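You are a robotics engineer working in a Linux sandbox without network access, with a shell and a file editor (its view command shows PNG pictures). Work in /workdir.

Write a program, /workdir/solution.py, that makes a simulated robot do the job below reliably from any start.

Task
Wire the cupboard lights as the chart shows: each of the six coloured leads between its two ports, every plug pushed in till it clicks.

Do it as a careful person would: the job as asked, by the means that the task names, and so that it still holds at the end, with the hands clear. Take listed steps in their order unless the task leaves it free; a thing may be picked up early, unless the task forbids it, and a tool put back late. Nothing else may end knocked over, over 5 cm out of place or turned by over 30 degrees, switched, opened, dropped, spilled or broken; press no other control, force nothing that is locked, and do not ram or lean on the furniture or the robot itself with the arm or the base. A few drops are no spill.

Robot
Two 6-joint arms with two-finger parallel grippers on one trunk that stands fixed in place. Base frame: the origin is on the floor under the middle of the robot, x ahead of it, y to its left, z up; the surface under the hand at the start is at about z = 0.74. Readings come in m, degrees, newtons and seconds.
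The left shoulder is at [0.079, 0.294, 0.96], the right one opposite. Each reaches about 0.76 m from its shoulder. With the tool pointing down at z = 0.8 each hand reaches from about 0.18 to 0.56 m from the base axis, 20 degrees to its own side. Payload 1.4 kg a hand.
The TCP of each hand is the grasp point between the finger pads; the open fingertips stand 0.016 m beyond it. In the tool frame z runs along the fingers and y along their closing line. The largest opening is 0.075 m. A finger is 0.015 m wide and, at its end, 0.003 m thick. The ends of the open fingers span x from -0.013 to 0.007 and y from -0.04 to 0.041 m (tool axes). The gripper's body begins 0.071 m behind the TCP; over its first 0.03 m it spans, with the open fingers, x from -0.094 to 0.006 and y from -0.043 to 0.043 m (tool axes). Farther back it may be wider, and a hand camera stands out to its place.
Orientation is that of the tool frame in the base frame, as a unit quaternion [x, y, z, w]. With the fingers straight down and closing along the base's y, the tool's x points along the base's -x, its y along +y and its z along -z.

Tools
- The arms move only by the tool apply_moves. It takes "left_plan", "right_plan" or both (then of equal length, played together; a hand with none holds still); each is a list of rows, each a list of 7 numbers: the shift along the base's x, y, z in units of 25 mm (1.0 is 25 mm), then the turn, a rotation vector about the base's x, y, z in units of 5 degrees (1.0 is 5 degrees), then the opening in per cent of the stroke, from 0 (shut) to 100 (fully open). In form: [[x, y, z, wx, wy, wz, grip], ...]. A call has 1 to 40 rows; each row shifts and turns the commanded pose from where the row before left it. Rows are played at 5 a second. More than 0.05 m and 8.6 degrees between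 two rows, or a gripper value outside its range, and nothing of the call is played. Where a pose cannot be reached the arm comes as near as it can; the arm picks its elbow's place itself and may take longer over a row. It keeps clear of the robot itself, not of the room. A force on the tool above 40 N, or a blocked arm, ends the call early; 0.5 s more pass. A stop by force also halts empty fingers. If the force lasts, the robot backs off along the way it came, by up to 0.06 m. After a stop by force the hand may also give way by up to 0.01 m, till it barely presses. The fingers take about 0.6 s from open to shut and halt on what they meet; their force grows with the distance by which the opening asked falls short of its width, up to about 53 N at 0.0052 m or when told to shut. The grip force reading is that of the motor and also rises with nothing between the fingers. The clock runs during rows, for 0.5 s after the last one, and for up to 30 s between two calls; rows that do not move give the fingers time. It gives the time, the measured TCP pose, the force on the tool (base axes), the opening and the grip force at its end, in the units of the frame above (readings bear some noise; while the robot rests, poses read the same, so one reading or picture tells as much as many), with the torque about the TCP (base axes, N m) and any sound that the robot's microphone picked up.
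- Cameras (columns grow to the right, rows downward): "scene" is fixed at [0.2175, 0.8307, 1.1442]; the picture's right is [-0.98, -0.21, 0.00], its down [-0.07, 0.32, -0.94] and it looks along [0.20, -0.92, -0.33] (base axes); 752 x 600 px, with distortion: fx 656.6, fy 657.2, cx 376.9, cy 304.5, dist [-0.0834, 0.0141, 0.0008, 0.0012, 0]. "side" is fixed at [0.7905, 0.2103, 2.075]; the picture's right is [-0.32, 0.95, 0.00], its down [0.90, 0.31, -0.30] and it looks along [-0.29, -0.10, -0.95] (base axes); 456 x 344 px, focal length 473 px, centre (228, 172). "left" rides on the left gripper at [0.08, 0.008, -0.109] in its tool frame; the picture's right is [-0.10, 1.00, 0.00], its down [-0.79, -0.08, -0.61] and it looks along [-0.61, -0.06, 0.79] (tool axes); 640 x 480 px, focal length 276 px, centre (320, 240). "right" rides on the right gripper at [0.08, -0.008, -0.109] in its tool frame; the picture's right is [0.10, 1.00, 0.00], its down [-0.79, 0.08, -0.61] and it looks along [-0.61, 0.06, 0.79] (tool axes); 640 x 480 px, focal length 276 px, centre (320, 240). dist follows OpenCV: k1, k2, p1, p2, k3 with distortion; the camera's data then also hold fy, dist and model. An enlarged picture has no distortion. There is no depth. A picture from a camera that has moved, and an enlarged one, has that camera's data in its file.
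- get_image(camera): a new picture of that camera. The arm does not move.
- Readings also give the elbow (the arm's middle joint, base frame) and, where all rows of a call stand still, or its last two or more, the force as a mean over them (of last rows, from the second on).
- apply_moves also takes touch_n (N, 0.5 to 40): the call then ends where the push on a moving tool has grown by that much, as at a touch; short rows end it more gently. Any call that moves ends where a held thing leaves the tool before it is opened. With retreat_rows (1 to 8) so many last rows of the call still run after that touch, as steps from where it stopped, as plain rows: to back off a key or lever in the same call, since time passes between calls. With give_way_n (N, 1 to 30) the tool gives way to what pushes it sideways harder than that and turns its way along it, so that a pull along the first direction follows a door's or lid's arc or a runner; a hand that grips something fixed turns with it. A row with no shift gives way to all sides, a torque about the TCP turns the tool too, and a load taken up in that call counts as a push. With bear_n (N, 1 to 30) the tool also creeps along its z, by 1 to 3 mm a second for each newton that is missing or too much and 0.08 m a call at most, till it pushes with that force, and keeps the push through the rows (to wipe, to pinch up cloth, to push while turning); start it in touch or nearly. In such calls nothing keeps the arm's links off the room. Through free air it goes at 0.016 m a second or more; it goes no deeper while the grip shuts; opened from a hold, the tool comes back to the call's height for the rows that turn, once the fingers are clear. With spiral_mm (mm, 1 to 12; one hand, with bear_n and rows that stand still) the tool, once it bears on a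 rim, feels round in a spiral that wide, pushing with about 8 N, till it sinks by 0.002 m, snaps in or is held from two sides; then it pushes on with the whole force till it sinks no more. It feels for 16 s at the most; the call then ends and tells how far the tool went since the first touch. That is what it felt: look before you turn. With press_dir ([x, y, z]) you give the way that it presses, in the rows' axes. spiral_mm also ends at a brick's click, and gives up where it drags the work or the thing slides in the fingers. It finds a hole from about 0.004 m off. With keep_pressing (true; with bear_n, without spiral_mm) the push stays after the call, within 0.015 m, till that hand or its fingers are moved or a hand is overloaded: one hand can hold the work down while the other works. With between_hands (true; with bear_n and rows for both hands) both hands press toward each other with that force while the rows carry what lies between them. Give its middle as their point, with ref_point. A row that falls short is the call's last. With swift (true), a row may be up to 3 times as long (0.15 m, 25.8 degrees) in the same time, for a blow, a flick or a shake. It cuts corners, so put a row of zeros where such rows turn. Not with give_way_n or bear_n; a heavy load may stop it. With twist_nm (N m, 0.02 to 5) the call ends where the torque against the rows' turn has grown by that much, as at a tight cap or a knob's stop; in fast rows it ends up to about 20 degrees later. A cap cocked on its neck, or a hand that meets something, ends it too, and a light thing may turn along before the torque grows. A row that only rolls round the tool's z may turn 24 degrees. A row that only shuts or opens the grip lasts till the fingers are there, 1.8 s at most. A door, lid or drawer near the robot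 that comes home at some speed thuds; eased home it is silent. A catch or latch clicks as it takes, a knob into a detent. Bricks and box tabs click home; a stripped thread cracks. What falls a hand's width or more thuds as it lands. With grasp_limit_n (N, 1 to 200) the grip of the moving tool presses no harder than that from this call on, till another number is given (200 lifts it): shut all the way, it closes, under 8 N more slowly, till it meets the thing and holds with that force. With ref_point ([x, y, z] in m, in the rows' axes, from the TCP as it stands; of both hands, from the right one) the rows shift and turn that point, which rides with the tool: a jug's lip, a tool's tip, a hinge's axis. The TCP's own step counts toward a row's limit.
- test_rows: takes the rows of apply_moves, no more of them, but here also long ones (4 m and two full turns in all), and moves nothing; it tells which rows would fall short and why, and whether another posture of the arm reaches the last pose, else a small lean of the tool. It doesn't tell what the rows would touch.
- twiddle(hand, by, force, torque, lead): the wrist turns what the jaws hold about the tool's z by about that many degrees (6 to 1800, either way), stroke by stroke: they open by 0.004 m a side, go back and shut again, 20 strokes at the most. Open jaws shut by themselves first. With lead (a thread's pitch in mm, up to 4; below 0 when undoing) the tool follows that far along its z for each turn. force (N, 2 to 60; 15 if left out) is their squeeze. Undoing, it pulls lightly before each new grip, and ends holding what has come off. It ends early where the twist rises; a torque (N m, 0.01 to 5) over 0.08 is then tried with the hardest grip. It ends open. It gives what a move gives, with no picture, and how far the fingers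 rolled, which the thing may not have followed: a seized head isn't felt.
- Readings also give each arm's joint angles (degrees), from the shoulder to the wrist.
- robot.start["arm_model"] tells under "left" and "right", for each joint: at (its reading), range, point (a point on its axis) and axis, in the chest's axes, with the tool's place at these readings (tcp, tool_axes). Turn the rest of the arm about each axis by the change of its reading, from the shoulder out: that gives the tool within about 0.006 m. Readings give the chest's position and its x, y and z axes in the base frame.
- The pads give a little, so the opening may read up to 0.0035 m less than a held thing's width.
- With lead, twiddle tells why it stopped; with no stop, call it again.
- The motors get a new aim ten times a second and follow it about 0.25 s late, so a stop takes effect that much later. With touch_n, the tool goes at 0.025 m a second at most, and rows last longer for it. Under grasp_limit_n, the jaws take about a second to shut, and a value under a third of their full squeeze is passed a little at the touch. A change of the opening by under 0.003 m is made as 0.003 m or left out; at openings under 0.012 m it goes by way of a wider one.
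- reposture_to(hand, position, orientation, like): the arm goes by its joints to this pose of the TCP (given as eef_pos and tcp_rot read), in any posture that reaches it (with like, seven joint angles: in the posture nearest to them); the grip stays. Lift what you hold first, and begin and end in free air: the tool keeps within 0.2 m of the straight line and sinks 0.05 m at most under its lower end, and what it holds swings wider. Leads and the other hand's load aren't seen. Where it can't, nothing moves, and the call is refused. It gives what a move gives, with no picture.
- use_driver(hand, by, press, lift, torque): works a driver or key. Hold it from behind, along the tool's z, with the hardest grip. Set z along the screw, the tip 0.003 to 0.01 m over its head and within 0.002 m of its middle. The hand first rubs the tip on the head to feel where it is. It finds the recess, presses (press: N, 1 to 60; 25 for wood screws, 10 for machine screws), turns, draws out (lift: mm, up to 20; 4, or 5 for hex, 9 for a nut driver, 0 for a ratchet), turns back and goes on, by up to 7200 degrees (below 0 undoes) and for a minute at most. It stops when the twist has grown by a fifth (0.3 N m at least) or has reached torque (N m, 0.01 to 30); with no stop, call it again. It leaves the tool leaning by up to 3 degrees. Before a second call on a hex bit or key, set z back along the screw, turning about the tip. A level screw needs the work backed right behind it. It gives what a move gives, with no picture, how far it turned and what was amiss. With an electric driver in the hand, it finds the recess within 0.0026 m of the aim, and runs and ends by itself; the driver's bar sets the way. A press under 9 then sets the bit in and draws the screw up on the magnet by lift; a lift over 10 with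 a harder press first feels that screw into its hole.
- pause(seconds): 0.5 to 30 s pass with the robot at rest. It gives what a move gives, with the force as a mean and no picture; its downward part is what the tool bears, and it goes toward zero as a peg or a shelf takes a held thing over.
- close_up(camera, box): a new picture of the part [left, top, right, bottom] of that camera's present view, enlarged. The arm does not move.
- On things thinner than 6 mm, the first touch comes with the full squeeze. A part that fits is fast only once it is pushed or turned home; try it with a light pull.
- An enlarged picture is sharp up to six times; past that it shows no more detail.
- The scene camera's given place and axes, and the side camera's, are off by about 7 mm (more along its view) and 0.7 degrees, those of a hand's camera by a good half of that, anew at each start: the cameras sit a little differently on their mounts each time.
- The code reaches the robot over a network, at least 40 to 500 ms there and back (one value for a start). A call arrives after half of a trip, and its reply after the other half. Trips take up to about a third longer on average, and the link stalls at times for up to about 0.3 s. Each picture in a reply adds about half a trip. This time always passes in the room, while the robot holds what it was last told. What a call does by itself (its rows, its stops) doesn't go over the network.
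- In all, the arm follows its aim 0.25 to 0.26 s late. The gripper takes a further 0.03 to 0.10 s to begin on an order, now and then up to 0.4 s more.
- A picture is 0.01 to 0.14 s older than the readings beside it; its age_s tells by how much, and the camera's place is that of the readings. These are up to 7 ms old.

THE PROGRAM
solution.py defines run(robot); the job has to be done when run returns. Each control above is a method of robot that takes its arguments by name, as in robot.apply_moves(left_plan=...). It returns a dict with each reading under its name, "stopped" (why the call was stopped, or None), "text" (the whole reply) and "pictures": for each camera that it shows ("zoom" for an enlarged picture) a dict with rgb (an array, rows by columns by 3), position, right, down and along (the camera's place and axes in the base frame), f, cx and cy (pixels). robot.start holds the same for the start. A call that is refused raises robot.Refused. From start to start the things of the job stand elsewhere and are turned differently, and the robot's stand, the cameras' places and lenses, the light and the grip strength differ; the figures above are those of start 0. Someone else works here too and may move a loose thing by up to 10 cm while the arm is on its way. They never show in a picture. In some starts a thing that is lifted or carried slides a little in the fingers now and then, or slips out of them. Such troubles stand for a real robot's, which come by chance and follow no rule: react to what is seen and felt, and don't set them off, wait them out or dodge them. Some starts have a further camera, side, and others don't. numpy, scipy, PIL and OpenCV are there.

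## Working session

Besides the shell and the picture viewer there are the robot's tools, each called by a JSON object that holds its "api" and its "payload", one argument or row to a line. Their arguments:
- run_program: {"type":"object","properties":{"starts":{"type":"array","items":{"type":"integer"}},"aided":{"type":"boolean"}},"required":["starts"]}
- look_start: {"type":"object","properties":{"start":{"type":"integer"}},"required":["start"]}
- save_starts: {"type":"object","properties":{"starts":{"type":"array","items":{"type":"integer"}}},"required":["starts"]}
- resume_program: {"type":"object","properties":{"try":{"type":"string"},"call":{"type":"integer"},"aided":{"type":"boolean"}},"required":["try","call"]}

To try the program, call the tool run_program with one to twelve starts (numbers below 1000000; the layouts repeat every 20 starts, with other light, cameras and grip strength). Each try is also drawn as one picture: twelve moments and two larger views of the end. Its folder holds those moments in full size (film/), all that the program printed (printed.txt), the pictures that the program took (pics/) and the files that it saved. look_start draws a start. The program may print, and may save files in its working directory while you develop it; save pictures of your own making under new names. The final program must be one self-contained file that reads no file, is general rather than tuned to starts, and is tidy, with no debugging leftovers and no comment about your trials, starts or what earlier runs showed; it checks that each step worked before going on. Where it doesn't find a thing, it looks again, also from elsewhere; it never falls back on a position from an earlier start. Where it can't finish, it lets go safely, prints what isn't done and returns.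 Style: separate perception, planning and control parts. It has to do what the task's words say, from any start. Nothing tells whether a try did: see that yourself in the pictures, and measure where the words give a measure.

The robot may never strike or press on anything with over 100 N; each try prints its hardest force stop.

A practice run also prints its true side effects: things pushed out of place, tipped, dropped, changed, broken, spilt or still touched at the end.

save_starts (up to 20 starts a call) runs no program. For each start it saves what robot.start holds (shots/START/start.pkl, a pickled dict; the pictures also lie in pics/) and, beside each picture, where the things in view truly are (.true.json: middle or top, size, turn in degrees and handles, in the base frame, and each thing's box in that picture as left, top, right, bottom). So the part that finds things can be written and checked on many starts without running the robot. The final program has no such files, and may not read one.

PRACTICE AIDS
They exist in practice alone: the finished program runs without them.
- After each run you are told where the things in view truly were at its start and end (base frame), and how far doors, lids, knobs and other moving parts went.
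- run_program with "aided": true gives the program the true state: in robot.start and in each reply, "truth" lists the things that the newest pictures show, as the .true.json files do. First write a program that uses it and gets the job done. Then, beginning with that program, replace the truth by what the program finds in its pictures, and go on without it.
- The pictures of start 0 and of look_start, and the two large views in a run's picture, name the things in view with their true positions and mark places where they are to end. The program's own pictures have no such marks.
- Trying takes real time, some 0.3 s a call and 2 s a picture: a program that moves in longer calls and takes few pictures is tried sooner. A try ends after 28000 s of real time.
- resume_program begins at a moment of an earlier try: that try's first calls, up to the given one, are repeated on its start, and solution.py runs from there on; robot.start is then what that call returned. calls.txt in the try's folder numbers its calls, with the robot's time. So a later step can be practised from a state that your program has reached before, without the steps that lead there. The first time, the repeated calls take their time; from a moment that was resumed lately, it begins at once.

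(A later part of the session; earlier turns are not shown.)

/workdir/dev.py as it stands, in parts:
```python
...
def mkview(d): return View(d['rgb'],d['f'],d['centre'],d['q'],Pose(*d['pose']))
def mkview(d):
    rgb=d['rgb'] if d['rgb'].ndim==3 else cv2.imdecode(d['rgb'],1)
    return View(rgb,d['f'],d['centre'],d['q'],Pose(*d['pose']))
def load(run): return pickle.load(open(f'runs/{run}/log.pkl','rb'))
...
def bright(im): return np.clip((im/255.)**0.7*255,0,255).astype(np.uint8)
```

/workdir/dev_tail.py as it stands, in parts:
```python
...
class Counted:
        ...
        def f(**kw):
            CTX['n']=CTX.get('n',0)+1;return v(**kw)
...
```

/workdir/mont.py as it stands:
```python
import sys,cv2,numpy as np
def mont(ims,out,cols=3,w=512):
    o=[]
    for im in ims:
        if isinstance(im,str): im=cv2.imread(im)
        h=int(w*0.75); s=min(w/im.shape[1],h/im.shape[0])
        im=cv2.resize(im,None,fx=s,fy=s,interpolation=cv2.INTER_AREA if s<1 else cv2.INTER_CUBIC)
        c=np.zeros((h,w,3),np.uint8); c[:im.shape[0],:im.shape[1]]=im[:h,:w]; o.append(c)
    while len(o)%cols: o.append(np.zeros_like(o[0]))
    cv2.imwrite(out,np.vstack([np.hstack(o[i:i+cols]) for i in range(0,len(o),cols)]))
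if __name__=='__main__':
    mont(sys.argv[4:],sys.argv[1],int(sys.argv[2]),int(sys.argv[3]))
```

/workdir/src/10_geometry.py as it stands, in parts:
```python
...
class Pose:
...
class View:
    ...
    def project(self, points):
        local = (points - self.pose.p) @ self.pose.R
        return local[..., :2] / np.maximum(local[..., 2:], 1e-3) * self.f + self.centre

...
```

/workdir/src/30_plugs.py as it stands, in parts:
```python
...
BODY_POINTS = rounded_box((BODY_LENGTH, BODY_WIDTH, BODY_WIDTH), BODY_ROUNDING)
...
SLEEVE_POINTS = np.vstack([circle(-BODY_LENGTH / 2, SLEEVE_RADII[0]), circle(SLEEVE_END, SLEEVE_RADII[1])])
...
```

View /workdir/v/f.png

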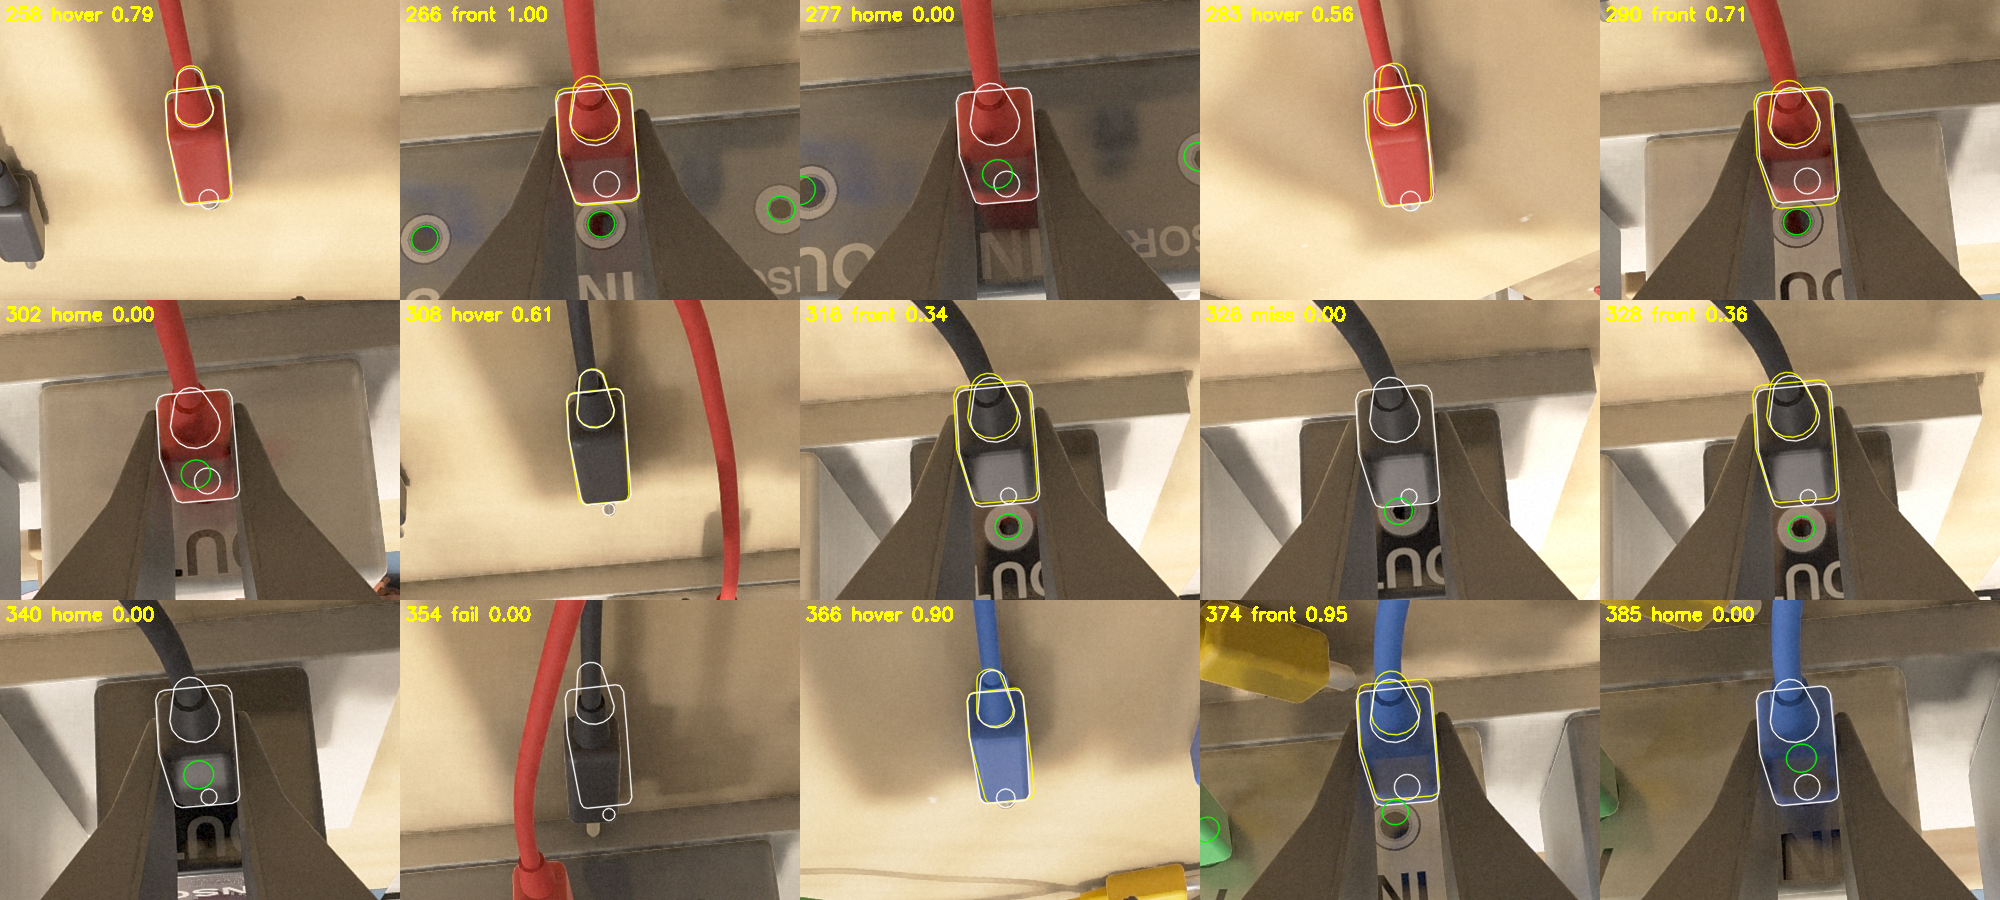

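```bash
cd /workdir && grep -E 'ports|PLUG' runs/011_start0/log.txt | sed 's/  */ /g' | cut -c1-80 | tr '\n' ';'; python - <<'EOF'
from dev import *
L=load('011_start3');ims=[]
for d in L:
    if d['tag']=='fit' and d['colour'] in('yellow','red') and d['n'] in (96,104,292,300):
        v=mkview(d['v']);P=Pose(*d['plug']);k=5;im=cv2.resize(bright(v.rgb[...,::-1]),None,fx=k,fy=k,interpolation=cv2.INTER_CUBIC)
        for pts in (BODY_POINTS,SLEEVE_POINTS):
            h=cv2.convexHull(np.round(v.project(P(pts))*k).astype(np.int32));cv2.polylines(im,[h],True,(255,255,255),1)
        cv2.polylines(im,[np.round(v.project(P(SLEEVE_POINTS[16:]))*k).astype(np.int32)],True,(0,255,0),1)
        cv2.polylines(im,[np.round(v.project(P(SLEEVE_POINTS[:16]))*k).astype(np.int32)],True,(255,0,0),1)
        c=(v.project(P.p)*k).astype(int);ims.append(im[c[1]-430:c[1]+370,c[0]-240:c[0]+240]);print(d['n'],d['stage'])
cv2.imwrite('v/f.png',np.hstack(ims))
EOF
```

```text
[3] ports [2, 3, 4, 5, 6, 7, 8, 9, 10, 11] [ 16.7 -20.4 10.9];[5] ports [1, 2, 3, 4, 5, 6, 7, 8, 9] [ 9.3 -5.7 -1.9];[7] ports [2, 3, 4, 5, 6, 7, 8, 9, 10] [ 1.4 5.5 -2.4];[9] ports [5, 6, 7, 8, 9, 10, 11] [ 1.3 2.3 -1.1];[11] ports [7, 8, 9, 10, 11] [ 2.2 -0.5 -2.5];[13] ports [5, 8, 9, 11] [ 0.1 -0.2 1.2];[13] ports [5, 8, 9, 11] [-4.5 -2.3 1.9];[18] ports [0, 1, 2, 3, 4, 5, 6, 7, 8, 9, 10] [ 20.7 -28.1 9.9];[20] ports [2, 3, 4, 5, 6, 7, 8, 9, 10] [ 4.8 0.4 -2.3];[22] ports [1, 2, 3, 4, 5, 6, 7, 8] [ 4.5 -3.3 -1.5];[24] ports [0, 1, 2, 3, 4, 5, 6] [ 0.9 -0.9 1.8];[26] ports [0, 1, 2, 3, 4] [ 1.2 -0.3 -3.2];[28] ports [0, 2, 3, 4, 6] [-0.2 0.1 1.3];[28] ports [0, 2, 3, 4, 6] [-5.1 1. 1. ];[40] PLUG green 6;[43] ports [6] [-0.9 -0.6 -3.1];[55] ports [6] [-0.2 0.3 -0.1];[79] PLUG green 9;[82] ports [9] [0.3 0.7 1.2];[105] PLUG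 yellow 10;[108] ports [10] [0.1 0.5 0.5];[167] PLUG purple 8;[170] ports [8] [-0. -0.4 -0.9];[182] ports [8] [ 0. -0.2 -0. ];[204] PLUG purple 11;[207] ports [11] [0.1 1.2 0.7];[219] ports [11] [ 0.1 -0.2 0.3];[263] PLUG red 3;[266] ports [3] [-0.3 0.4 -2.4];[287] PLUG red 1;[290] ports [1] [0.3 0.1 1. ];[313] PLUG black 0;[316] ports [0] [ 0.1 -0.4 0.3];[328] ports [0] [0.1 0.3 0.1];[371] PLUG blue 5;[396] PLUG blue 4;96 hover
104 front
292 hover
300 front
```

View /workdir/v/f.png

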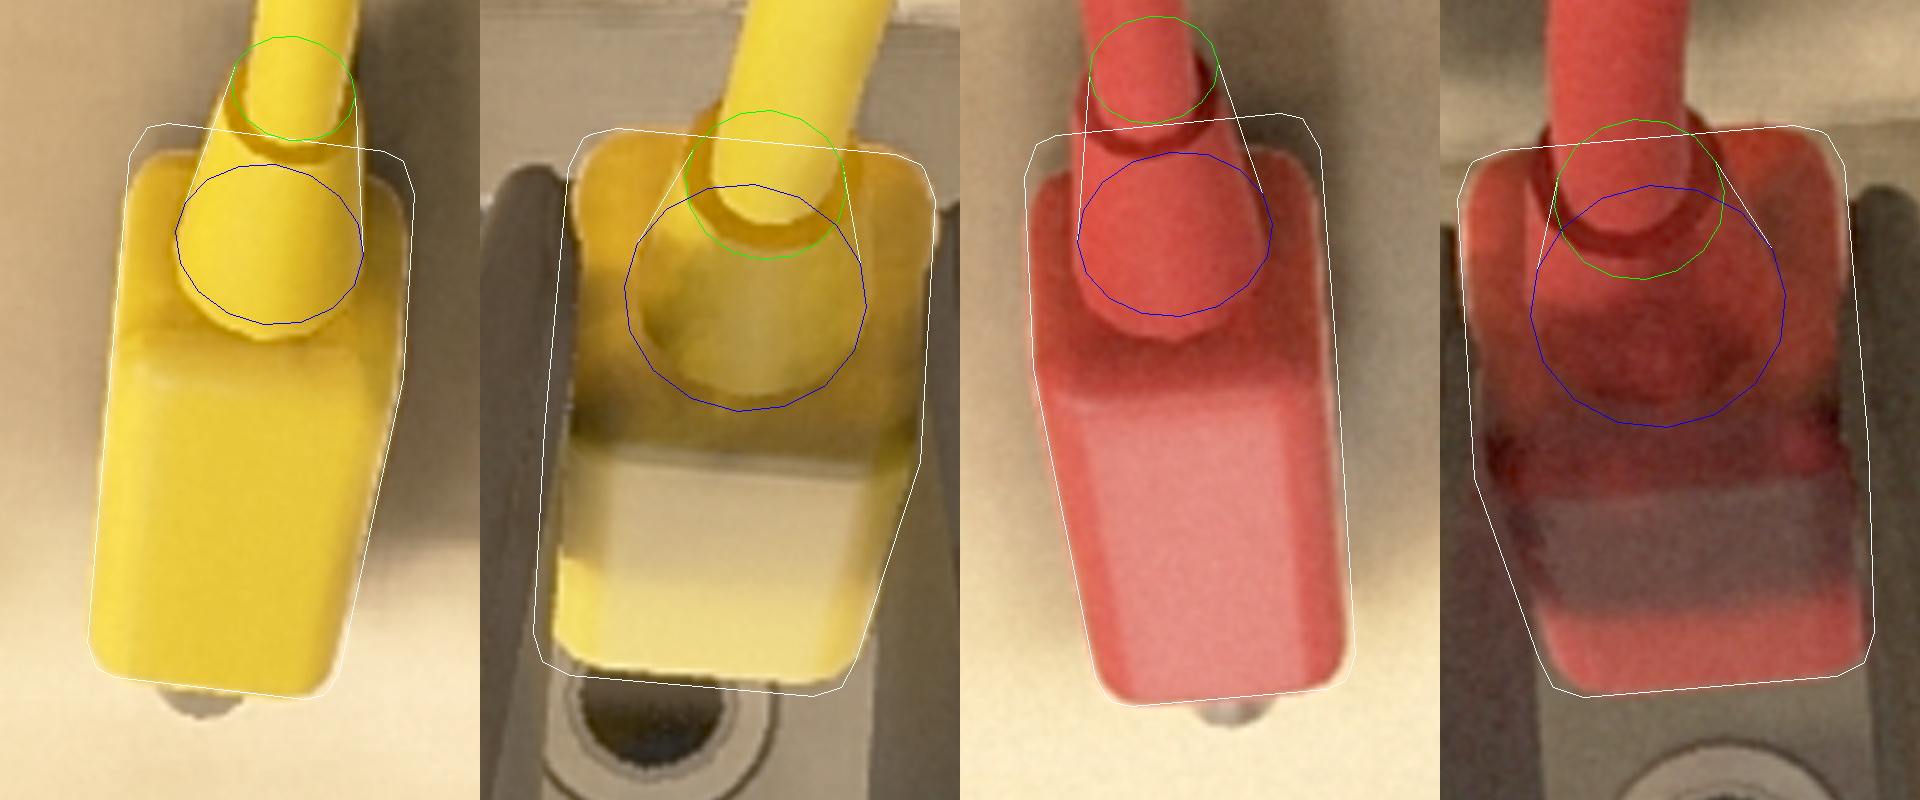

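```bash
cd /workdir; ls; wc -l src/*.py; cat build.sh; ls runs; df -h . | tail -1; nproc
```

```text
__pycache__
an1.py
an2.py
an3.py
an8.py
an9.py
ba.py
build.sh
dev.py
dev_tail.py
exp_common.py
fits.py
geo.py
geo2.py
kin.py
lib0.py
mont.py
overs.py
pics
plot.py
runs
shots
solution.py
src
start0
summ.py
t_cal.py
t_h.py
t_plug.py
tail_exp.py
v
   46 src/00_head.py
  149 src/10_geometry.py
  106 src/20_ports.py
  228 src/30_plugs.py
   40 src/35_fingers.py
   94 src/40_calib.py
   66 src/50_plan.py
  143 src/60_control.py
  178 src/65_skills.py
   79 src/70_job.py
 1129 total
#!/bin/bash
cd /workdir
if [ "$1" = final ]; then cat src/[0-9]*.py > solution.py; else cat src/[0-9]*.py dev_tail.py > solution.py; fi
python -m py_compile solution.py && wc -l solution.py
002_start1
003_start0
004_start0
005_start0
005_start3
006_start0
006_start3
007_start0
008_start0
009_start0
009_start3
010_start3
011_start0
011_start3
011_start5
011_start6
/dev/vda        252G  2.1G   80G   3% /
2
```

```bash
cd /workdir; cat src/00_head.py src/10_geometry.py src/20_ports.py
```

```text
"""Wire the cupboard lights: plug each of six leads into the two ports that the chart gives.

All work is done in the *board frame*: origin on the table under the first port, x into
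the devices, y to the left along their fronts, z up. Each arm is calibrated against the
row of ports, so that its hand camera and fingertips are known in that frame.

Parts: the kit and the hand, geometry, perception, calibration, planning, control, the job.
"""
import itertools
from dataclasses import dataclass

import cv2
import numpy as np
from scipy import ndimage
from scipy.spatial.transform import Rotation

# --------------------------------------------------------------------------------------
# The kit and the hand (metres, degrees)
# --------------------------------------------------------------------------------------
PORT_NAMES = ("SENSOR OUT", "DRIVER OUT", "DIMMER SENSOR", "DIMMER IN", "DIMMER OUT",
              "SPLITTER IN", "SPLITTER A", "SPLITTER B", "SPLITTER C",
              "SPOT A", "SPOT B", "SPOT C")
PORT_HEIGHT = 0.0355
PORTS = np.array([[0.0, -0.001 * s, PORT_HEIGHT]
                  for s in (0, 80, 160, 200, 240, 305, 349, 385, 421, 493, 561, 629)])
CHART = {"black": (0, 2), "red": (1, 3), "blue": (4, 5),
         "green": (6, 9), "yellow": (7, 10), "purple": (8, 11)}
LEAD_OF_PORT = {port: colour for colour, ports in CHART.items() for port in ports}
HOLE_RADIUS = [0.002 if LEAD_OF_PORT[port] == "black" else 0.003 for port in range(len(PORTS))]
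COLLAR_RADIUS = 0.0052
TABLE_Z = 0.74

STROKE = 0.075
FINGER_APEX = np.array([0.0045, 0.0015, 0.016])   # tool frame; y counts outward from the pad
FINGER_HULL = np.array([[0.005, 0.0, 0.016], [0.005, 0.003, 0.016], [0.0, 0.0, 0.016], [0.0, 0.003, 0.016],
                        [0.006, 0.0, -0.065], [0.006, 0.026, -0.06], [-0.06, 0.0, -0.065], [-0.06, 0.02, -0.065]])
HAND_BODY_DEPTH = -0.065  # in pictures, the hand's body fills everything behind this tool z

BODY_LENGTH, BODY_WIDTH, BODY_ROUNDING = 0.028, 0.013, 0.0016
SLEEVE_LENGTH, SLEEVE_RADII = 0.010, (0.0042, 0.0026)
CORD_RADIUS = 0.0018
PIN_LENGTH = {colour: 0.014 if colour == "black" else 0.010 for colour in CHART}
PIN_RADIUS = {colour: 0.00175 if colour == "black" else 0.00275 for colour in CHART}
# log(red / green) and log(blue / green) of each lead, less those of the table top
CHROMA = {"red": (0.96, 0.19), "blue": (-0.6, 0.87), "green": (-0.8, -0.26),
          "purple": (0.36, 1.0), "yellow": (0.05, -0.93), "black": (-0.14, 0.3)}


# --------------------------------------------------------------------------------------
# Geometry
# --------------------------------------------------------------------------------------
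def unit(v):
    return v / np.linalg.norm(v, axis=-1, keepdims=True)


def skew(v):
    """Cross-product matrices of one or more vectors."""
    return np.cross(np.eye(3), np.asarray(v)[..., None, :])


def turn(rotvec):
    return cv2.Rodrigues(np.asarray(rotvec, float))[0]


def rotvec_of(matrix):
    return Rotation.from_matrix(matrix).as_rotvec()


def heading(yaw, dip=0.0):
    """Axes whose x points along this yaw, and below the level by this dip."""
    return turn([0, 0, np.radians(yaw)]) @ turn([0, np.radians(dip), 0])


def tool_axes(yaw, pitch):
    """Tool axes with the fingers pitched forward from straight down, toward this yaw."""
    return heading(yaw, -pitch) @ np.diag([-1.0, 1.0, -1.0])


def steps_for(twist, step):
    """Into how many rows a motion must be cut."""
    return int(max(np.linalg.norm(twist[:3]) / step, np.linalg.norm(twist[3:]) / np.radians(7))) + 1


@dataclass
class Pose:
    R: np.ndarray
    p: np.ndarray

    def __matmul__(self, other):
        return Pose(self.R @ other.R, self.R @ other.p + self.p)

    def __call__(self, points):
        return np.asarray(points) @ self.R.T + self.p

    def inverse(self):
        return Pose(self.R.T, -self.R.T @ self.p)

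    def shifted(self, shift):
        return Pose(self.R, self.p + shift)

    def nudged(self, twist):
        """Shifted by twist[:3] and turned about its own origin by twist[3:]."""
        return Pose(turn(twist[3:]) @ self.R, self.p + twist[:3])

    def twist_to(self, other):
        return np.r_[other.p - self.p, rotvec_of(other.R @ self.R.T)]

    @property
    def yaw(self):
        return float(np.degrees(np.arctan2(self.R[1, 0], self.R[0, 0])))


class Chain:
    """Kinematics of one arm, in the base frame."""
    JOINTS = [0, 1, 3, 4, 5, 6]

    def __init__(self, start, side):
        model, chest = start["arm_model"][side], np.array(start["chest position"])
        self.home = np.radians(model["at"])[self.JOINTS]
        self.limits = np.radians(model["range"])[self.JOINTS]
        self.points = np.array(model["point"])[self.JOINTS] + chest
        self.axes = unit(np.array(model["axis"])[self.JOINTS])
        self.tool = Pose(turn(rotvec_of(np.array(model["tool_axes"]).T)), model["tcp"] + chest)

    def forward(self, q):
        """The tool's pose and its Jacobian (shift over turn)."""
        link, axes, points = Pose(np.eye(3), np.zeros(3)), [], []
        for axis, point, angle in zip(self.axes, self.points, q - self.home):
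            axes.append(link.R @ axis)
            points.append(link(point))
            rotation = turn(axis * angle)
            link = link @ Pose(rotation, point - rotation @ point)
        tool = link @ self.tool
        return tool, np.vstack([np.cross(axes, tool.p - np.array(points)).T, np.transpose(axes)])

    def inverse(self, pose, q):
        """The joint angles near q that come closest to a pose."""
        for _ in range(40):
            tool, jacobian = self.forward(q)
            step = np.linalg.solve(jacobian.T @ jacobian + 1e-6 * np.eye(6),
                                   jacobian.T @ tool.twist_to(pose))
            size = np.abs(step).max()
            q = q + step * min(1.0, 0.3 / max(size, 1e-9))
            if size < 1e-6:
                break
        return q

    def reaches(self, pose, q, margin=np.radians(3)):
        inside = np.all((q > self.limits[:, 0] + margin) & (q < self.limits[:, 1] - margin))
        return bool(inside and np.abs(self.forward(q)[0].twist_to(pose)).max() < 1e-3)


@dataclass
class View:
    """A hand camera's picture, the joint readings beside it, and the camera's pose."""
    rgb: np.ndarray
    f: float
    centre: np.ndarray
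    q: np.ndarray
    pose: Pose

    def project(self, points):
        local = (points - self.pose.p) @ self.pose.R
        return local[..., :2] / np.maximum(local[..., 2:], 1e-3) * self.f + self.centre

    def rays(self, pixels):
        flat = (pixels - self.centre) / self.f
        return np.concatenate([flat, np.ones_like(flat[..., :1])], -1) @ self.pose.R.T

    def on_plane(self, pixels, axis, level):
        """Where the pixels' rays meet the plane on which this coordinate has this level."""
        rays = self.rays(pixels)
        return self.pose.p + rays * ((level - self.pose.p[axis]) / rays[..., axis])[..., None]

    def covers(self, pixels, margin=0):
        size = np.array(self.rgb.shape[1::-1])
        return np.all((pixels > margin) & (pixels < size - margin), axis=-1)

    def pixel_jacobian(self, points):
        """How the points' pixels change with a nudge of the camera's pose."""
        offset = points - self.pose.p
        local = offset @ self.pose.R
        lens = np.zeros((len(points), 2, 3))
        lens[:, 0, 0] = lens[:, 1, 1] = self.f / local[:, 2]
        lens[:, :, 2] = -self.f * local[:, :2] / local[:, 2:] ** 2
        lens = lens @ self.pose.R.T
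        return np.concatenate([-lens, lens @ skew(offset)], axis=2).reshape(-1, 6)


def sample(image, pixels, outside=None):
    """An image's values at a 2-D array of pixel positions."""
    at = (pixels - 0.5).astype(np.float32)
    if outside is None:
        return cv2.remap(image, at, None, cv2.INTER_LINEAR, borderMode=cv2.BORDER_REPLICATE)
    return cv2.remap(image, at, None, cv2.INTER_LINEAR, borderValue=(outside,) * 4)


# --------------------------------------------------------------------------------------
# Perception: ports
# --------------------------------------------------------------------------------------
FACE_STEP = 0.0004      # size of a pixel in pictures rectified onto the devices' fronts
PORT_PATCH = 17         # half width of a port's patch, in such pixels
PATCH_RADII = FACE_STEP * np.hypot(*np.mgrid[-PORT_PATCH:PORT_PATCH + 1, -PORT_PATCH:PORT_PATCH + 1])


def log_grey(rgb):
    return np.log(cv2.cvtColor(rgb, cv2.COLOR_RGB2GRAY).astype(np.float32) + 8)


def face_points(centre, half_y, half_z):
    """A grid on the devices' front plane, as the robot faces it."""
    rows, columns = np.mgrid[-half_z:half_z + 1, -half_y:half_y + 1]
    return centre - FACE_STEP * np.stack([0 * rows, columns, rows], -1)


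def port_response(face, hole_radius):
    """By how much a collar is brighter than the hole in it, at each pixel."""
    weight = np.clip((COLLAR_RADIUS - PATCH_RADII) / 0.0008 + 0.5, 0, 1)
    kernel = np.clip((PATCH_RADII - hole_radius) / 0.0008 + 0.5, 0, 1)
    kernel = (kernel - np.average(kernel, weights=weight)) * weight
    return cv2.filter2D(face, -1, (2 * kernel / np.abs(kernel).sum()).astype(np.float32))


def roundness(face, row, column):
    """The share of a patch's contrast that is the same in all directions."""
    patch = cv2.getRectSubPix(face, PATCH_RADII.shape, (float(column), float(row)))
    inside = PATCH_RADII < 0.0062
    values, ring = patch[inside], np.round(PATCH_RADII[inside] / FACE_STEP).astype(int)
    profile = np.bincount(ring, values) / np.bincount(ring)
    return 1 - np.var(values - profile[ring]) / (np.var(values) + 1e-6)


def peak_near(response, row, column, reach):
    """The sub-pixel place and height of the highest peak within reach, if there is one."""
    window = response[row - reach:row + reach + 1, column - reach:column + reach + 1]
    r, c = np.unravel_index(window.argmax(), window.shape)
    if min(r, c) == 0 or max(r, c) == 2 * reach:
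        return None
    shift = [0.5 * (a - b) / min(a - 2 * window[r, c] + b, -1e-9)
             for a, b in ((window[r - 1, c], window[r + 1, c]), (window[r, c - 1], window[r, c + 1]))]
    return row - reach + r + shift[0], column - reach + c + shift[1], window[r, c]


def track_ports(view, ports, doubt):
    """The pixels of those of these empty ports that show within `doubt` of where expected."""
    grey = log_grey(view.rgb)
    reach = int(doubt / FACE_STEP)
    half = reach + PORT_PATCH + 1
    found = {}
    for port in ports:
        sight = PORTS[port] - view.pose.p
        scale = view.f * unit(sight)[0] / np.linalg.norm(sight)
        if scale < 420 or not view.covers(view.project(PORTS[port]), 0.007 * scale):
            continue
        face = sample(grey, view.project(face_points(PORTS[port], half, half)))
        peak = peak_near(port_response(face, HOLE_RADIUS[port]), half, half, reach)
        if peak and peak[2] > 0.2 and roundness(face, peak[0], peak[1]) > 0.75:
            found[port] = view.project(PORTS[port] - FACE_STEP * np.array([0, peak[1] - half, peak[0] - half]))
    return found


def port_candidates(view):
    """Pixels of everything that looks like a port near the board's supposed front."""
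    pixels = view.project(face_points(np.array([0, view.pose.p[1], PORT_HEIGHT]), 900, 170))
    face = sample(log_grey(view.rgb), pixels)
    response = np.maximum(port_response(face, 0.002), port_response(face, 0.003))
    peaks = (response == ndimage.maximum_filter(response, 15)) & (response > 0.2) & view.covers(pixels, 6)
    rated = [(roundness(face, r, c), r, c) for r, c in zip(*np.nonzero(peaks))]
    return np.array([pixels[r, c] for rating, r, c in sorted(rated, reverse=True)[:30] if rating > 0.55])


def identify_ports(view):
    """Pick the row of ports out of a picture by its spacing, knowing its place only roughly."""
    pixels = port_candidates(view)
    if len(pixels) < 5:
        return {}
    rays, along = unit(view.rays(pixels)), -PORTS[:, 1]
    rows = set()
    for a, b in itertools.combinations(rays, 2):
        row = np.abs(rays @ unit(np.cross(a, b))) < 2.0 / view.f
        if row.sum() >= 5:
            rows.add(tuple(np.flatnonzero(row)))
    best, best_score = {}, 0.0
    for row, yaw in itertools.product(map(np.array, rows), np.arange(-30, 30.1, 1.0)):
        local = rays[row] @ heading(yaw)
        spread = -local[:, 1] / local[:, 0]
        i, j = np.nonzero(spread[None] > spread[:, None] + 0.25)
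        k, m = np.triu_indices(len(along), 2)
        distance = (along[m] - along[k])[None] / (spread[j] - spread[i])[:, None]
        offset = along[k][None] - distance * spread[i][:, None]
        sensible = np.abs(distance + view.pose.p[0]) < 0.11
        if not sensible.any():
            continue
        placed = distance[sensible][:, None] * spread + offset[sensible][:, None]
        misses = np.abs(placed[:, :, None] - along)
        scores = np.exp(-(misses.min(1) / 0.002) ** 2).sum(1)
        if scores.max() > best_score:
            best_score, miss = scores.max(), misses[scores.argmax()]
            best = {port: pixels[row[miss[:, port].argmin()]]
                    for port in range(len(along)) if miss[:, port].min() < 0.003}
    return best if best_score > 5.2 else {}
```

```bash
cd /workdir; cat src/30_plugs.py src/35_fingers.py
```

```text
# --------------------------------------------------------------------------------------
# Perception: leads and plugs
# A plug's frame has its origin in the middle of the body and its x along the pin.
# --------------------------------------------------------------------------------------
def circle(x, radius, count=16):
    angles = np.arange(count) * 2 * np.pi / count
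    return np.c_[np.full(count, x), radius * np.cos(angles), radius * np.sin(angles)]


def rounded_box(size, radius):
    directions = unit(np.array([d for d in itertools.product((0, 1), repeat=3) if any(d)], float))
    corner = np.array(size) / 2 - radius + radius * directions
    return np.vstack([corner * signs for signs in itertools.product((-1, 1), repeat=3)])


BODY_POINTS = rounded_box((BODY_LENGTH, BODY_WIDTH, BODY_WIDTH), BODY_ROUNDING)
SLEEVE_END = -BODY_LENGTH / 2 - SLEEVE_LENGTH
SLEEVE_POINTS = np.vstack([circle(-BODY_LENGTH / 2, SLEEVE_RADII[0]), circle(SLEEVE_END, SLEEVE_RADII[1])])
TAIL_POINTS = np.vstack([circle(SLEEVE_END, CORD_RADIUS), circle(SLEEVE_END - 0.012, CORD_RADIUS)])


def pin_tip(colour):
    return np.array([BODY_LENGTH / 2 + PIN_LENGTH[colour], 0.0, 0.0])


def lying_plug(x, y, yaw):
    return Pose(heading(yaw), np.array([x, y, BODY_WIDTH / 2]))


def plug_at(port, colour, tip_offset):
    """A plug that points into a port, its pin's tip this far from the port's mouth."""
    return Pose(np.eye(3), PORTS[port] + tip_offset - pin_tip(colour))


def seated_plug(port):
    return Pose(np.eye(3), PORTS[port] - [BODY_LENGTH / 2, 0, 0])


def fill_hull(image, pixels, value=1):
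    hull = cv2.convexHull(np.round(np.clip(pixels - 0.5, -5e4, 5e4) * 16).astype(np.int32))
    cv2.fillConvexPoly(image, hull, value, shift=4)


def hand_mask(view, tool, gap, margin):
    """The pixels that the hand itself takes up, widened by a margin in metres."""
    mask = np.zeros(view.rgb.shape[:2], np.uint8)
    for side in (-1, 1):
        fill_hull(mask, view.project(tool((FINGER_HULL + [0, gap / 2, 0]) * [1, side, 1])))
    body = itertools.product((0.006, -0.09), (-0.075, 0.075), (HAND_BODY_DEPTH, -0.085))
    fill_hull(mask, view.project(tool(list(body))))
    return cv2.distanceTransform(1 - mask, cv2.DIST_L2, 3) <= margin * view.f / 0.14


def plug_mask(view, plugs, margin):
    """The pixels that these plugs take up, widened by a margin in pixels."""
    mask = np.zeros(view.rgb.shape[:2], np.uint8)
    for plug, part in itertools.product(plugs, (BODY_POINTS, SLEEVE_POINTS)):
        fill_hull(mask, view.project(plug(part)))
    return cv2.distanceTransform(1 - mask, cv2.DIST_L2, 3) <= margin


def shade_and_chroma(rgb):
    logs = np.log(rgb.astype(np.float32) + 4)
    return np.stack([logs.mean(-1), logs[..., 0] - logs[..., 1], logs[..., 2] - logs[..., 1]], -1)


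def table_colour(view, hidden):
    """Shade and chroma of the lit table top in front of the board, or None if it is hidden."""
    x, y = np.meshgrid(np.arange(-0.25, -0.01, 0.002), np.arange(-0.65, 0.02, 0.002))
    pixels = view.project(np.stack([x, y, 0 * x], -1))
    seen = view.covers(pixels) & (sample(hidden.astype(np.uint8), pixels) == 0)
    colours = shade_and_chroma(sample(view.rgb, pixels))[seen]
    wooden = colours[(np.abs(colours[:, 1] - 0.2) < 0.22) & (np.abs(colours[:, 2] + 0.38) < 0.28)]
    if len(wooden) < 40:
        return None
    return np.r_[np.percentile(wooden[:, 0], 70), np.median(wooden[:, 1:], axis=0)]


def colour_shares(rgb, table):
    """For each lead, how much of its colour each pixel has, from 0 to 1."""
    relative = shade_and_chroma(rgb) - table.astype(np.float32)
    shade, chroma = relative[..., 0], relative[..., 1:]
    strength = np.linalg.norm(chroma, axis=-1)
    shares = {}
    for colour, nominal in CHROMA.items():
        size = float(np.hypot(*nominal))
        along = chroma @ (np.float32(nominal) / size)
        if colour == "black":
            darkness = np.clip((-shade - 0.45 + 1.2 * np.minimum(along, 0.3)) / 0.7, 0, 1)
            shares[colour] = darkness * np.clip((0.62 - strength) / 0.15, 0, 1) * np.clip((-shade - 0.3) / 0.3, 0, 1)
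        else:
            hue = np.clip((along / (strength + 1e-6) - 0.87) / 0.06, 0, 1)
            shares[colour] = hue * np.clip((along / size - 0.2) / 0.45, 0, 1) * np.clip((shade + 2.2) / 0.4, 0, 1)
    plain = 1 - np.max([share for colour, share in shares.items() if colour != "black"], axis=0)
    shares["black"] *= plain
    return shares


class TableMap:
    """What one picture shows of the leads, as seen from above."""
    STEP = 0.001
    ORIGIN = np.array([-0.46, -0.88])
    SHAPE = (455, 1130)
    LEVEL = 0.005

    def __init__(self, view, hidden, table):
        self.view = view
        points = self.point(*np.indices(self.SHAPE))
        pixels = view.project(points)
        self.seen = view.covers(pixels, 2) & (sample(hidden.astype(np.uint8), pixels) == 0)
        self.picture_shares = colour_shares(view.rgb, table)
        self.shares = {colour: sample(share, pixels) * self.seen for colour, share in self.picture_shares.items()}

    @classmethod
    def point(cls, row, column):
        return np.stack([cls.ORIGIN[0] + cls.STEP * row, cls.ORIGIN[1] + cls.STEP * column,
                         cls.LEVEL + 0.0 * row], -1)

    @classmethod
    def cell(cls, points):
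        return (points[..., :2] - cls.ORIGIN) / cls.STEP

    def plugs(self, colour):
        """Plugs of this colour that lie on the table, as (rating, pose), the best first."""
        share = self.shares[colour]
        disc = cv2.getStructuringElement(cv2.MORPH_ELLIPSE, (13, 13)).astype(np.float32)
        solid = cv2.GaussianBlur(cv2.filter2D(share, -1, disc / disc.sum()), (0, 0), 3)
        wide = cv2.blur(share, (41, 41))
        peaks = (solid == ndimage.maximum_filter(solid, 13)) & (solid > 0.5) & (wide < 0.6)
        cells = sorted(zip(*np.nonzero(peaks)), key=lambda cell: wide[cell] - solid[cell])[:14]
        found = []
        for rating, pose in sorted((self._match(share, *cell) for cell in cells), key=lambda m: -m[0]):
            if all(np.linalg.norm(pose.p - other.p) > 0.013 for _, other in found):
                found.append((rating, pose))
        return found

    def _match(self, share, row, column, half=44, reach=8):
        """The lying plug near a cell whose outline best fits the colour there."""
        size = (2 * (half + reach) + 1,) * 2
        patch = cv2.getRectSubPix(share, size, (float(column), float(row)))
        seen = cv2.getRectSubPix(self.seen.astype(np.float32), size, (float(column), float(row)))
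        centre = self.point(row, column)
        best = (-1.0, None)
        for yaw in range(-180, 180, 10):
            pose = lying_plug(centre[0], centre[1], yaw)
            inside, tail = np.zeros((2, 2 * half + 1, 2 * half + 1), np.uint8)
            for image, part in ((inside, BODY_POINTS), (inside, SLEEVE_POINTS), (tail, TAIL_POINTS)):
                cells = self.cell(self.view.on_plane(self.view.project(pose(part)), 2, self.LEVEL))
                fill_hull(image, (cells - [row, column] + half + 0.5)[:, ::-1])
            around = (cv2.distanceTransform(1 - inside, cv2.DIST_L2, 3) < 5) & (inside == 0) & (tail == 0)
            inside = np.float32(inside | tail)
            rating = (cv2.matchTemplate(patch, inside / inside.sum(), cv2.TM_CCORR)
                      - cv2.matchTemplate(patch + 0.3 * (1 - seen), np.float32(around / around.sum()), cv2.TM_CCORR))
            r, c = np.unravel_index(rating.argmax(), rating.shape)
            if rating[r, c] > best[0]:
                best = (float(rating[r, c]), pose.shifted(self.STEP * np.array([r - reach, c - reach, 0])))
        return best


def outline(view, pose, spacing):
    """Points on a plug's visible outline: their places in the plug, pixels and outward normals."""
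    parts = [(points, view.project(pose(points))) for points in (BODY_POINTS, SLEEVE_POINTS, TAIL_POINTS)]
    orders = [cv2.convexHull(pixels.astype(np.float32), returnPoints=False).ravel() for _, pixels in parts]
    places, normals = [], []
    for index, (points, pixels) in enumerate(parts[:2]):
        order = orders[index]
        others = [parts[i][1][orders[i]].astype(np.float32) for i in range(3) if i != index]
        for a, b in zip(order, np.roll(order, -1)):
            edge = pixels[b] - pixels[a]
            count = int(round(np.linalg.norm(edge) / spacing))
            for share in (np.arange(count) + 0.5) / max(count, 1):
                normal = unit(np.array([edge[1], -edge[0]]))
                normal *= np.sign(normal @ (pixels[a] - pixels.mean(0)))
                probe = pixels[a] + share * edge + spacing * normal
                if all(cv2.pointPolygonTest(other, tuple(map(float, probe)), True) < -spacing for other in others):
                    places.append(points[a] + share * (points[b] - points[a]))
                    normals.append(normal)
    places = np.array(places)
    return places, view.project(pose(places)), np.array(normals)


def edge_offsets(logs, share, pixels, normals, reach, width):
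    """How far out along each normal the lead's colour ends, and how clear that edge is."""
    step = max(0.5, width / 4)
    span, count = int(round(width / step)), int(np.ceil(reach / step))
    offsets = np.arange(-count - span, count + span + 1) * step
    lines = pixels[:, None] + offsets[None, :, None] * normals[:, None]
    colours, own = sample(logs, lines), sample(share, lines, outside=np.nan)
    ramp = np.r_[np.linspace(0.3, 1, span), 0, -np.linspace(1, 0.3, span)]
    contrast = np.linalg.norm(ndimage.correlate1d(colours, ramp / np.abs(ramp).sum() * 2, axis=1), axis=-1)
    flank = np.r_[np.ones(span), 0, -np.ones(span)] / span
    ending = np.nan_to_num(ndimage.correlate1d(own, flank, axis=1))
    clarity = (np.clip(ending, 0, 1) * np.sqrt(contrast))[:, span:-span]
    best = clarity.argmax(1)
    rows = np.arange(len(pixels))
    a, b, c = (clarity[rows, np.clip(best + k, 0, 2 * count)] for k in (-1, 0, 1))
    fraction = 0.5 * (a - c) / np.minimum(a - 2 * b + c, -1e-6)
    clear = np.where((best > 0) & (best < 2 * count), np.clip((b - 0.12) / 0.25, 0, 1), 0)
    return (best - count + fraction) * step, clear


def fit_plug(view, share, prior, doubt, reaches=(0.004, 0.003, 0.002, 0.001, 0.001)):
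    """Fit a plug's outline to a picture.

    `doubt` holds the prior's uncertainty along and about the plug's own axes. Returns the
    pose and the share of the outline that lies on an edge of the lead's colour.
    """
    logs = np.log(view.rgb.astype(np.float32) + 8)
    scale = view.f / np.linalg.norm(prior.p - view.pose.p)
    pose, state, support = prior, np.zeros(6), 0.0
    for reach in reaches:
        places, pixels, normals = outline(view, pose, 0.001 * scale)
        offsets, clear = edge_offsets(logs, share, pixels, normals, reach * scale, max(1.5, 0.0007 * scale))
        by_point = -np.einsum("nk,nkj->nj", normals, view.pixel_jacobian(pose(places)).reshape(-1, 2, 6)[..., :3])
        by_point = by_point @ prior.R / scale
        jacobian = np.c_[by_point, np.cross(places @ (prior.R.T @ pose.R).T, by_point)]
        step, tolerance = np.zeros(6), max(reach / 3, 0.5 / scale)
        for _ in range(4):
            miss = offsets / scale - jacobian @ step
            weight = clear / (1 + (miss / tolerance) ** 2) ** 2 / 0.0004 ** 2
            step = np.linalg.solve((jacobian.T * weight) @ jacobian + np.diag(doubt ** -2.0),
                                   jacobian.T @ (weight * offsets / scale) - state / doubt ** 2)
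        state = state + step
        pose = prior @ Pose(turn(state[3:]), state[:3])
        support = float(np.mean((clear > 0.3) & (np.abs(miss) < max(0.0006, 0.8 / scale))))
    return pose, support


# --------------------------------------------------------------------------------------
# Perception: the fingertips
# --------------------------------------------------------------------------------------
def finger_apexes(view, tool, gap, backgrounds):
    """The pixels of both fingertips, or None. The brightest of several pictures leaves only
    the fingers dark."""
    brightest = np.max([cv2.GaussianBlur(log_grey(rgb), (0, 0), 0.5) for rgb in backgrounds], axis=0)
    step, apexes = 0.0002, []
    rows, columns = np.mgrid[-80:141, -90:91] * step
    for side in (-1, 1):
        apex = tool((FINGER_APEX + [0, gap / 2, 0]) * [1, side, 1])
        across = tool.R[:, 1]
        down = unit(np.cross(apex - view.pose.p, across))
        down *= np.sign(down @ view.pose.R[:, 1])
        pixels = view.project(apex + columns[..., None] * across + rows[..., None] * down)
        patch = np.exp(sample(brightest, pixels))
        dark, light = np.percentile(patch[-60:], 10), np.median(patch[:50])
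        if light < 1.8 * dark:
            return None
        labels, _ = ndimage.label(ndimage.binary_opening(patch < 0.55 * dark + 0.45 * light, np.ones((5, 5))))
        touching = labels[-1][labels[-1] > 0]
        if not len(touching):
            return None
        finger = labels == np.bincount(touching).argmax()
        top = finger.any(1).argmax()
        if top == 0 or top > 160 or not 0.003 < step * finger[top + 20].sum() < 0.009:
            return None
        column = np.nonzero(finger[top + 3:top + 10])[1].mean()
        apexes.append(view.project(apex + (column - 90) * step * across + (top - 80.5) * step * down))
    return np.array(apexes)


def seat_shift(view, tool, gap, apexes):
    """The shift of the camera, in the tool's axes, that puts the fingertips at these pixels."""
    points = tool((FINGER_APEX + [0, gap / 2, 0]) * [[1, -1, 1], [1, 1, 1]])
    across = [np.eye(3) - np.outer(ray, ray) for ray in unit(view.rays(apexes))]
    camera = np.linalg.solve(sum(across), sum(a @ point for a, point in zip(across, points)))
    return tool.R.T @ (camera - view.pose.p)
```

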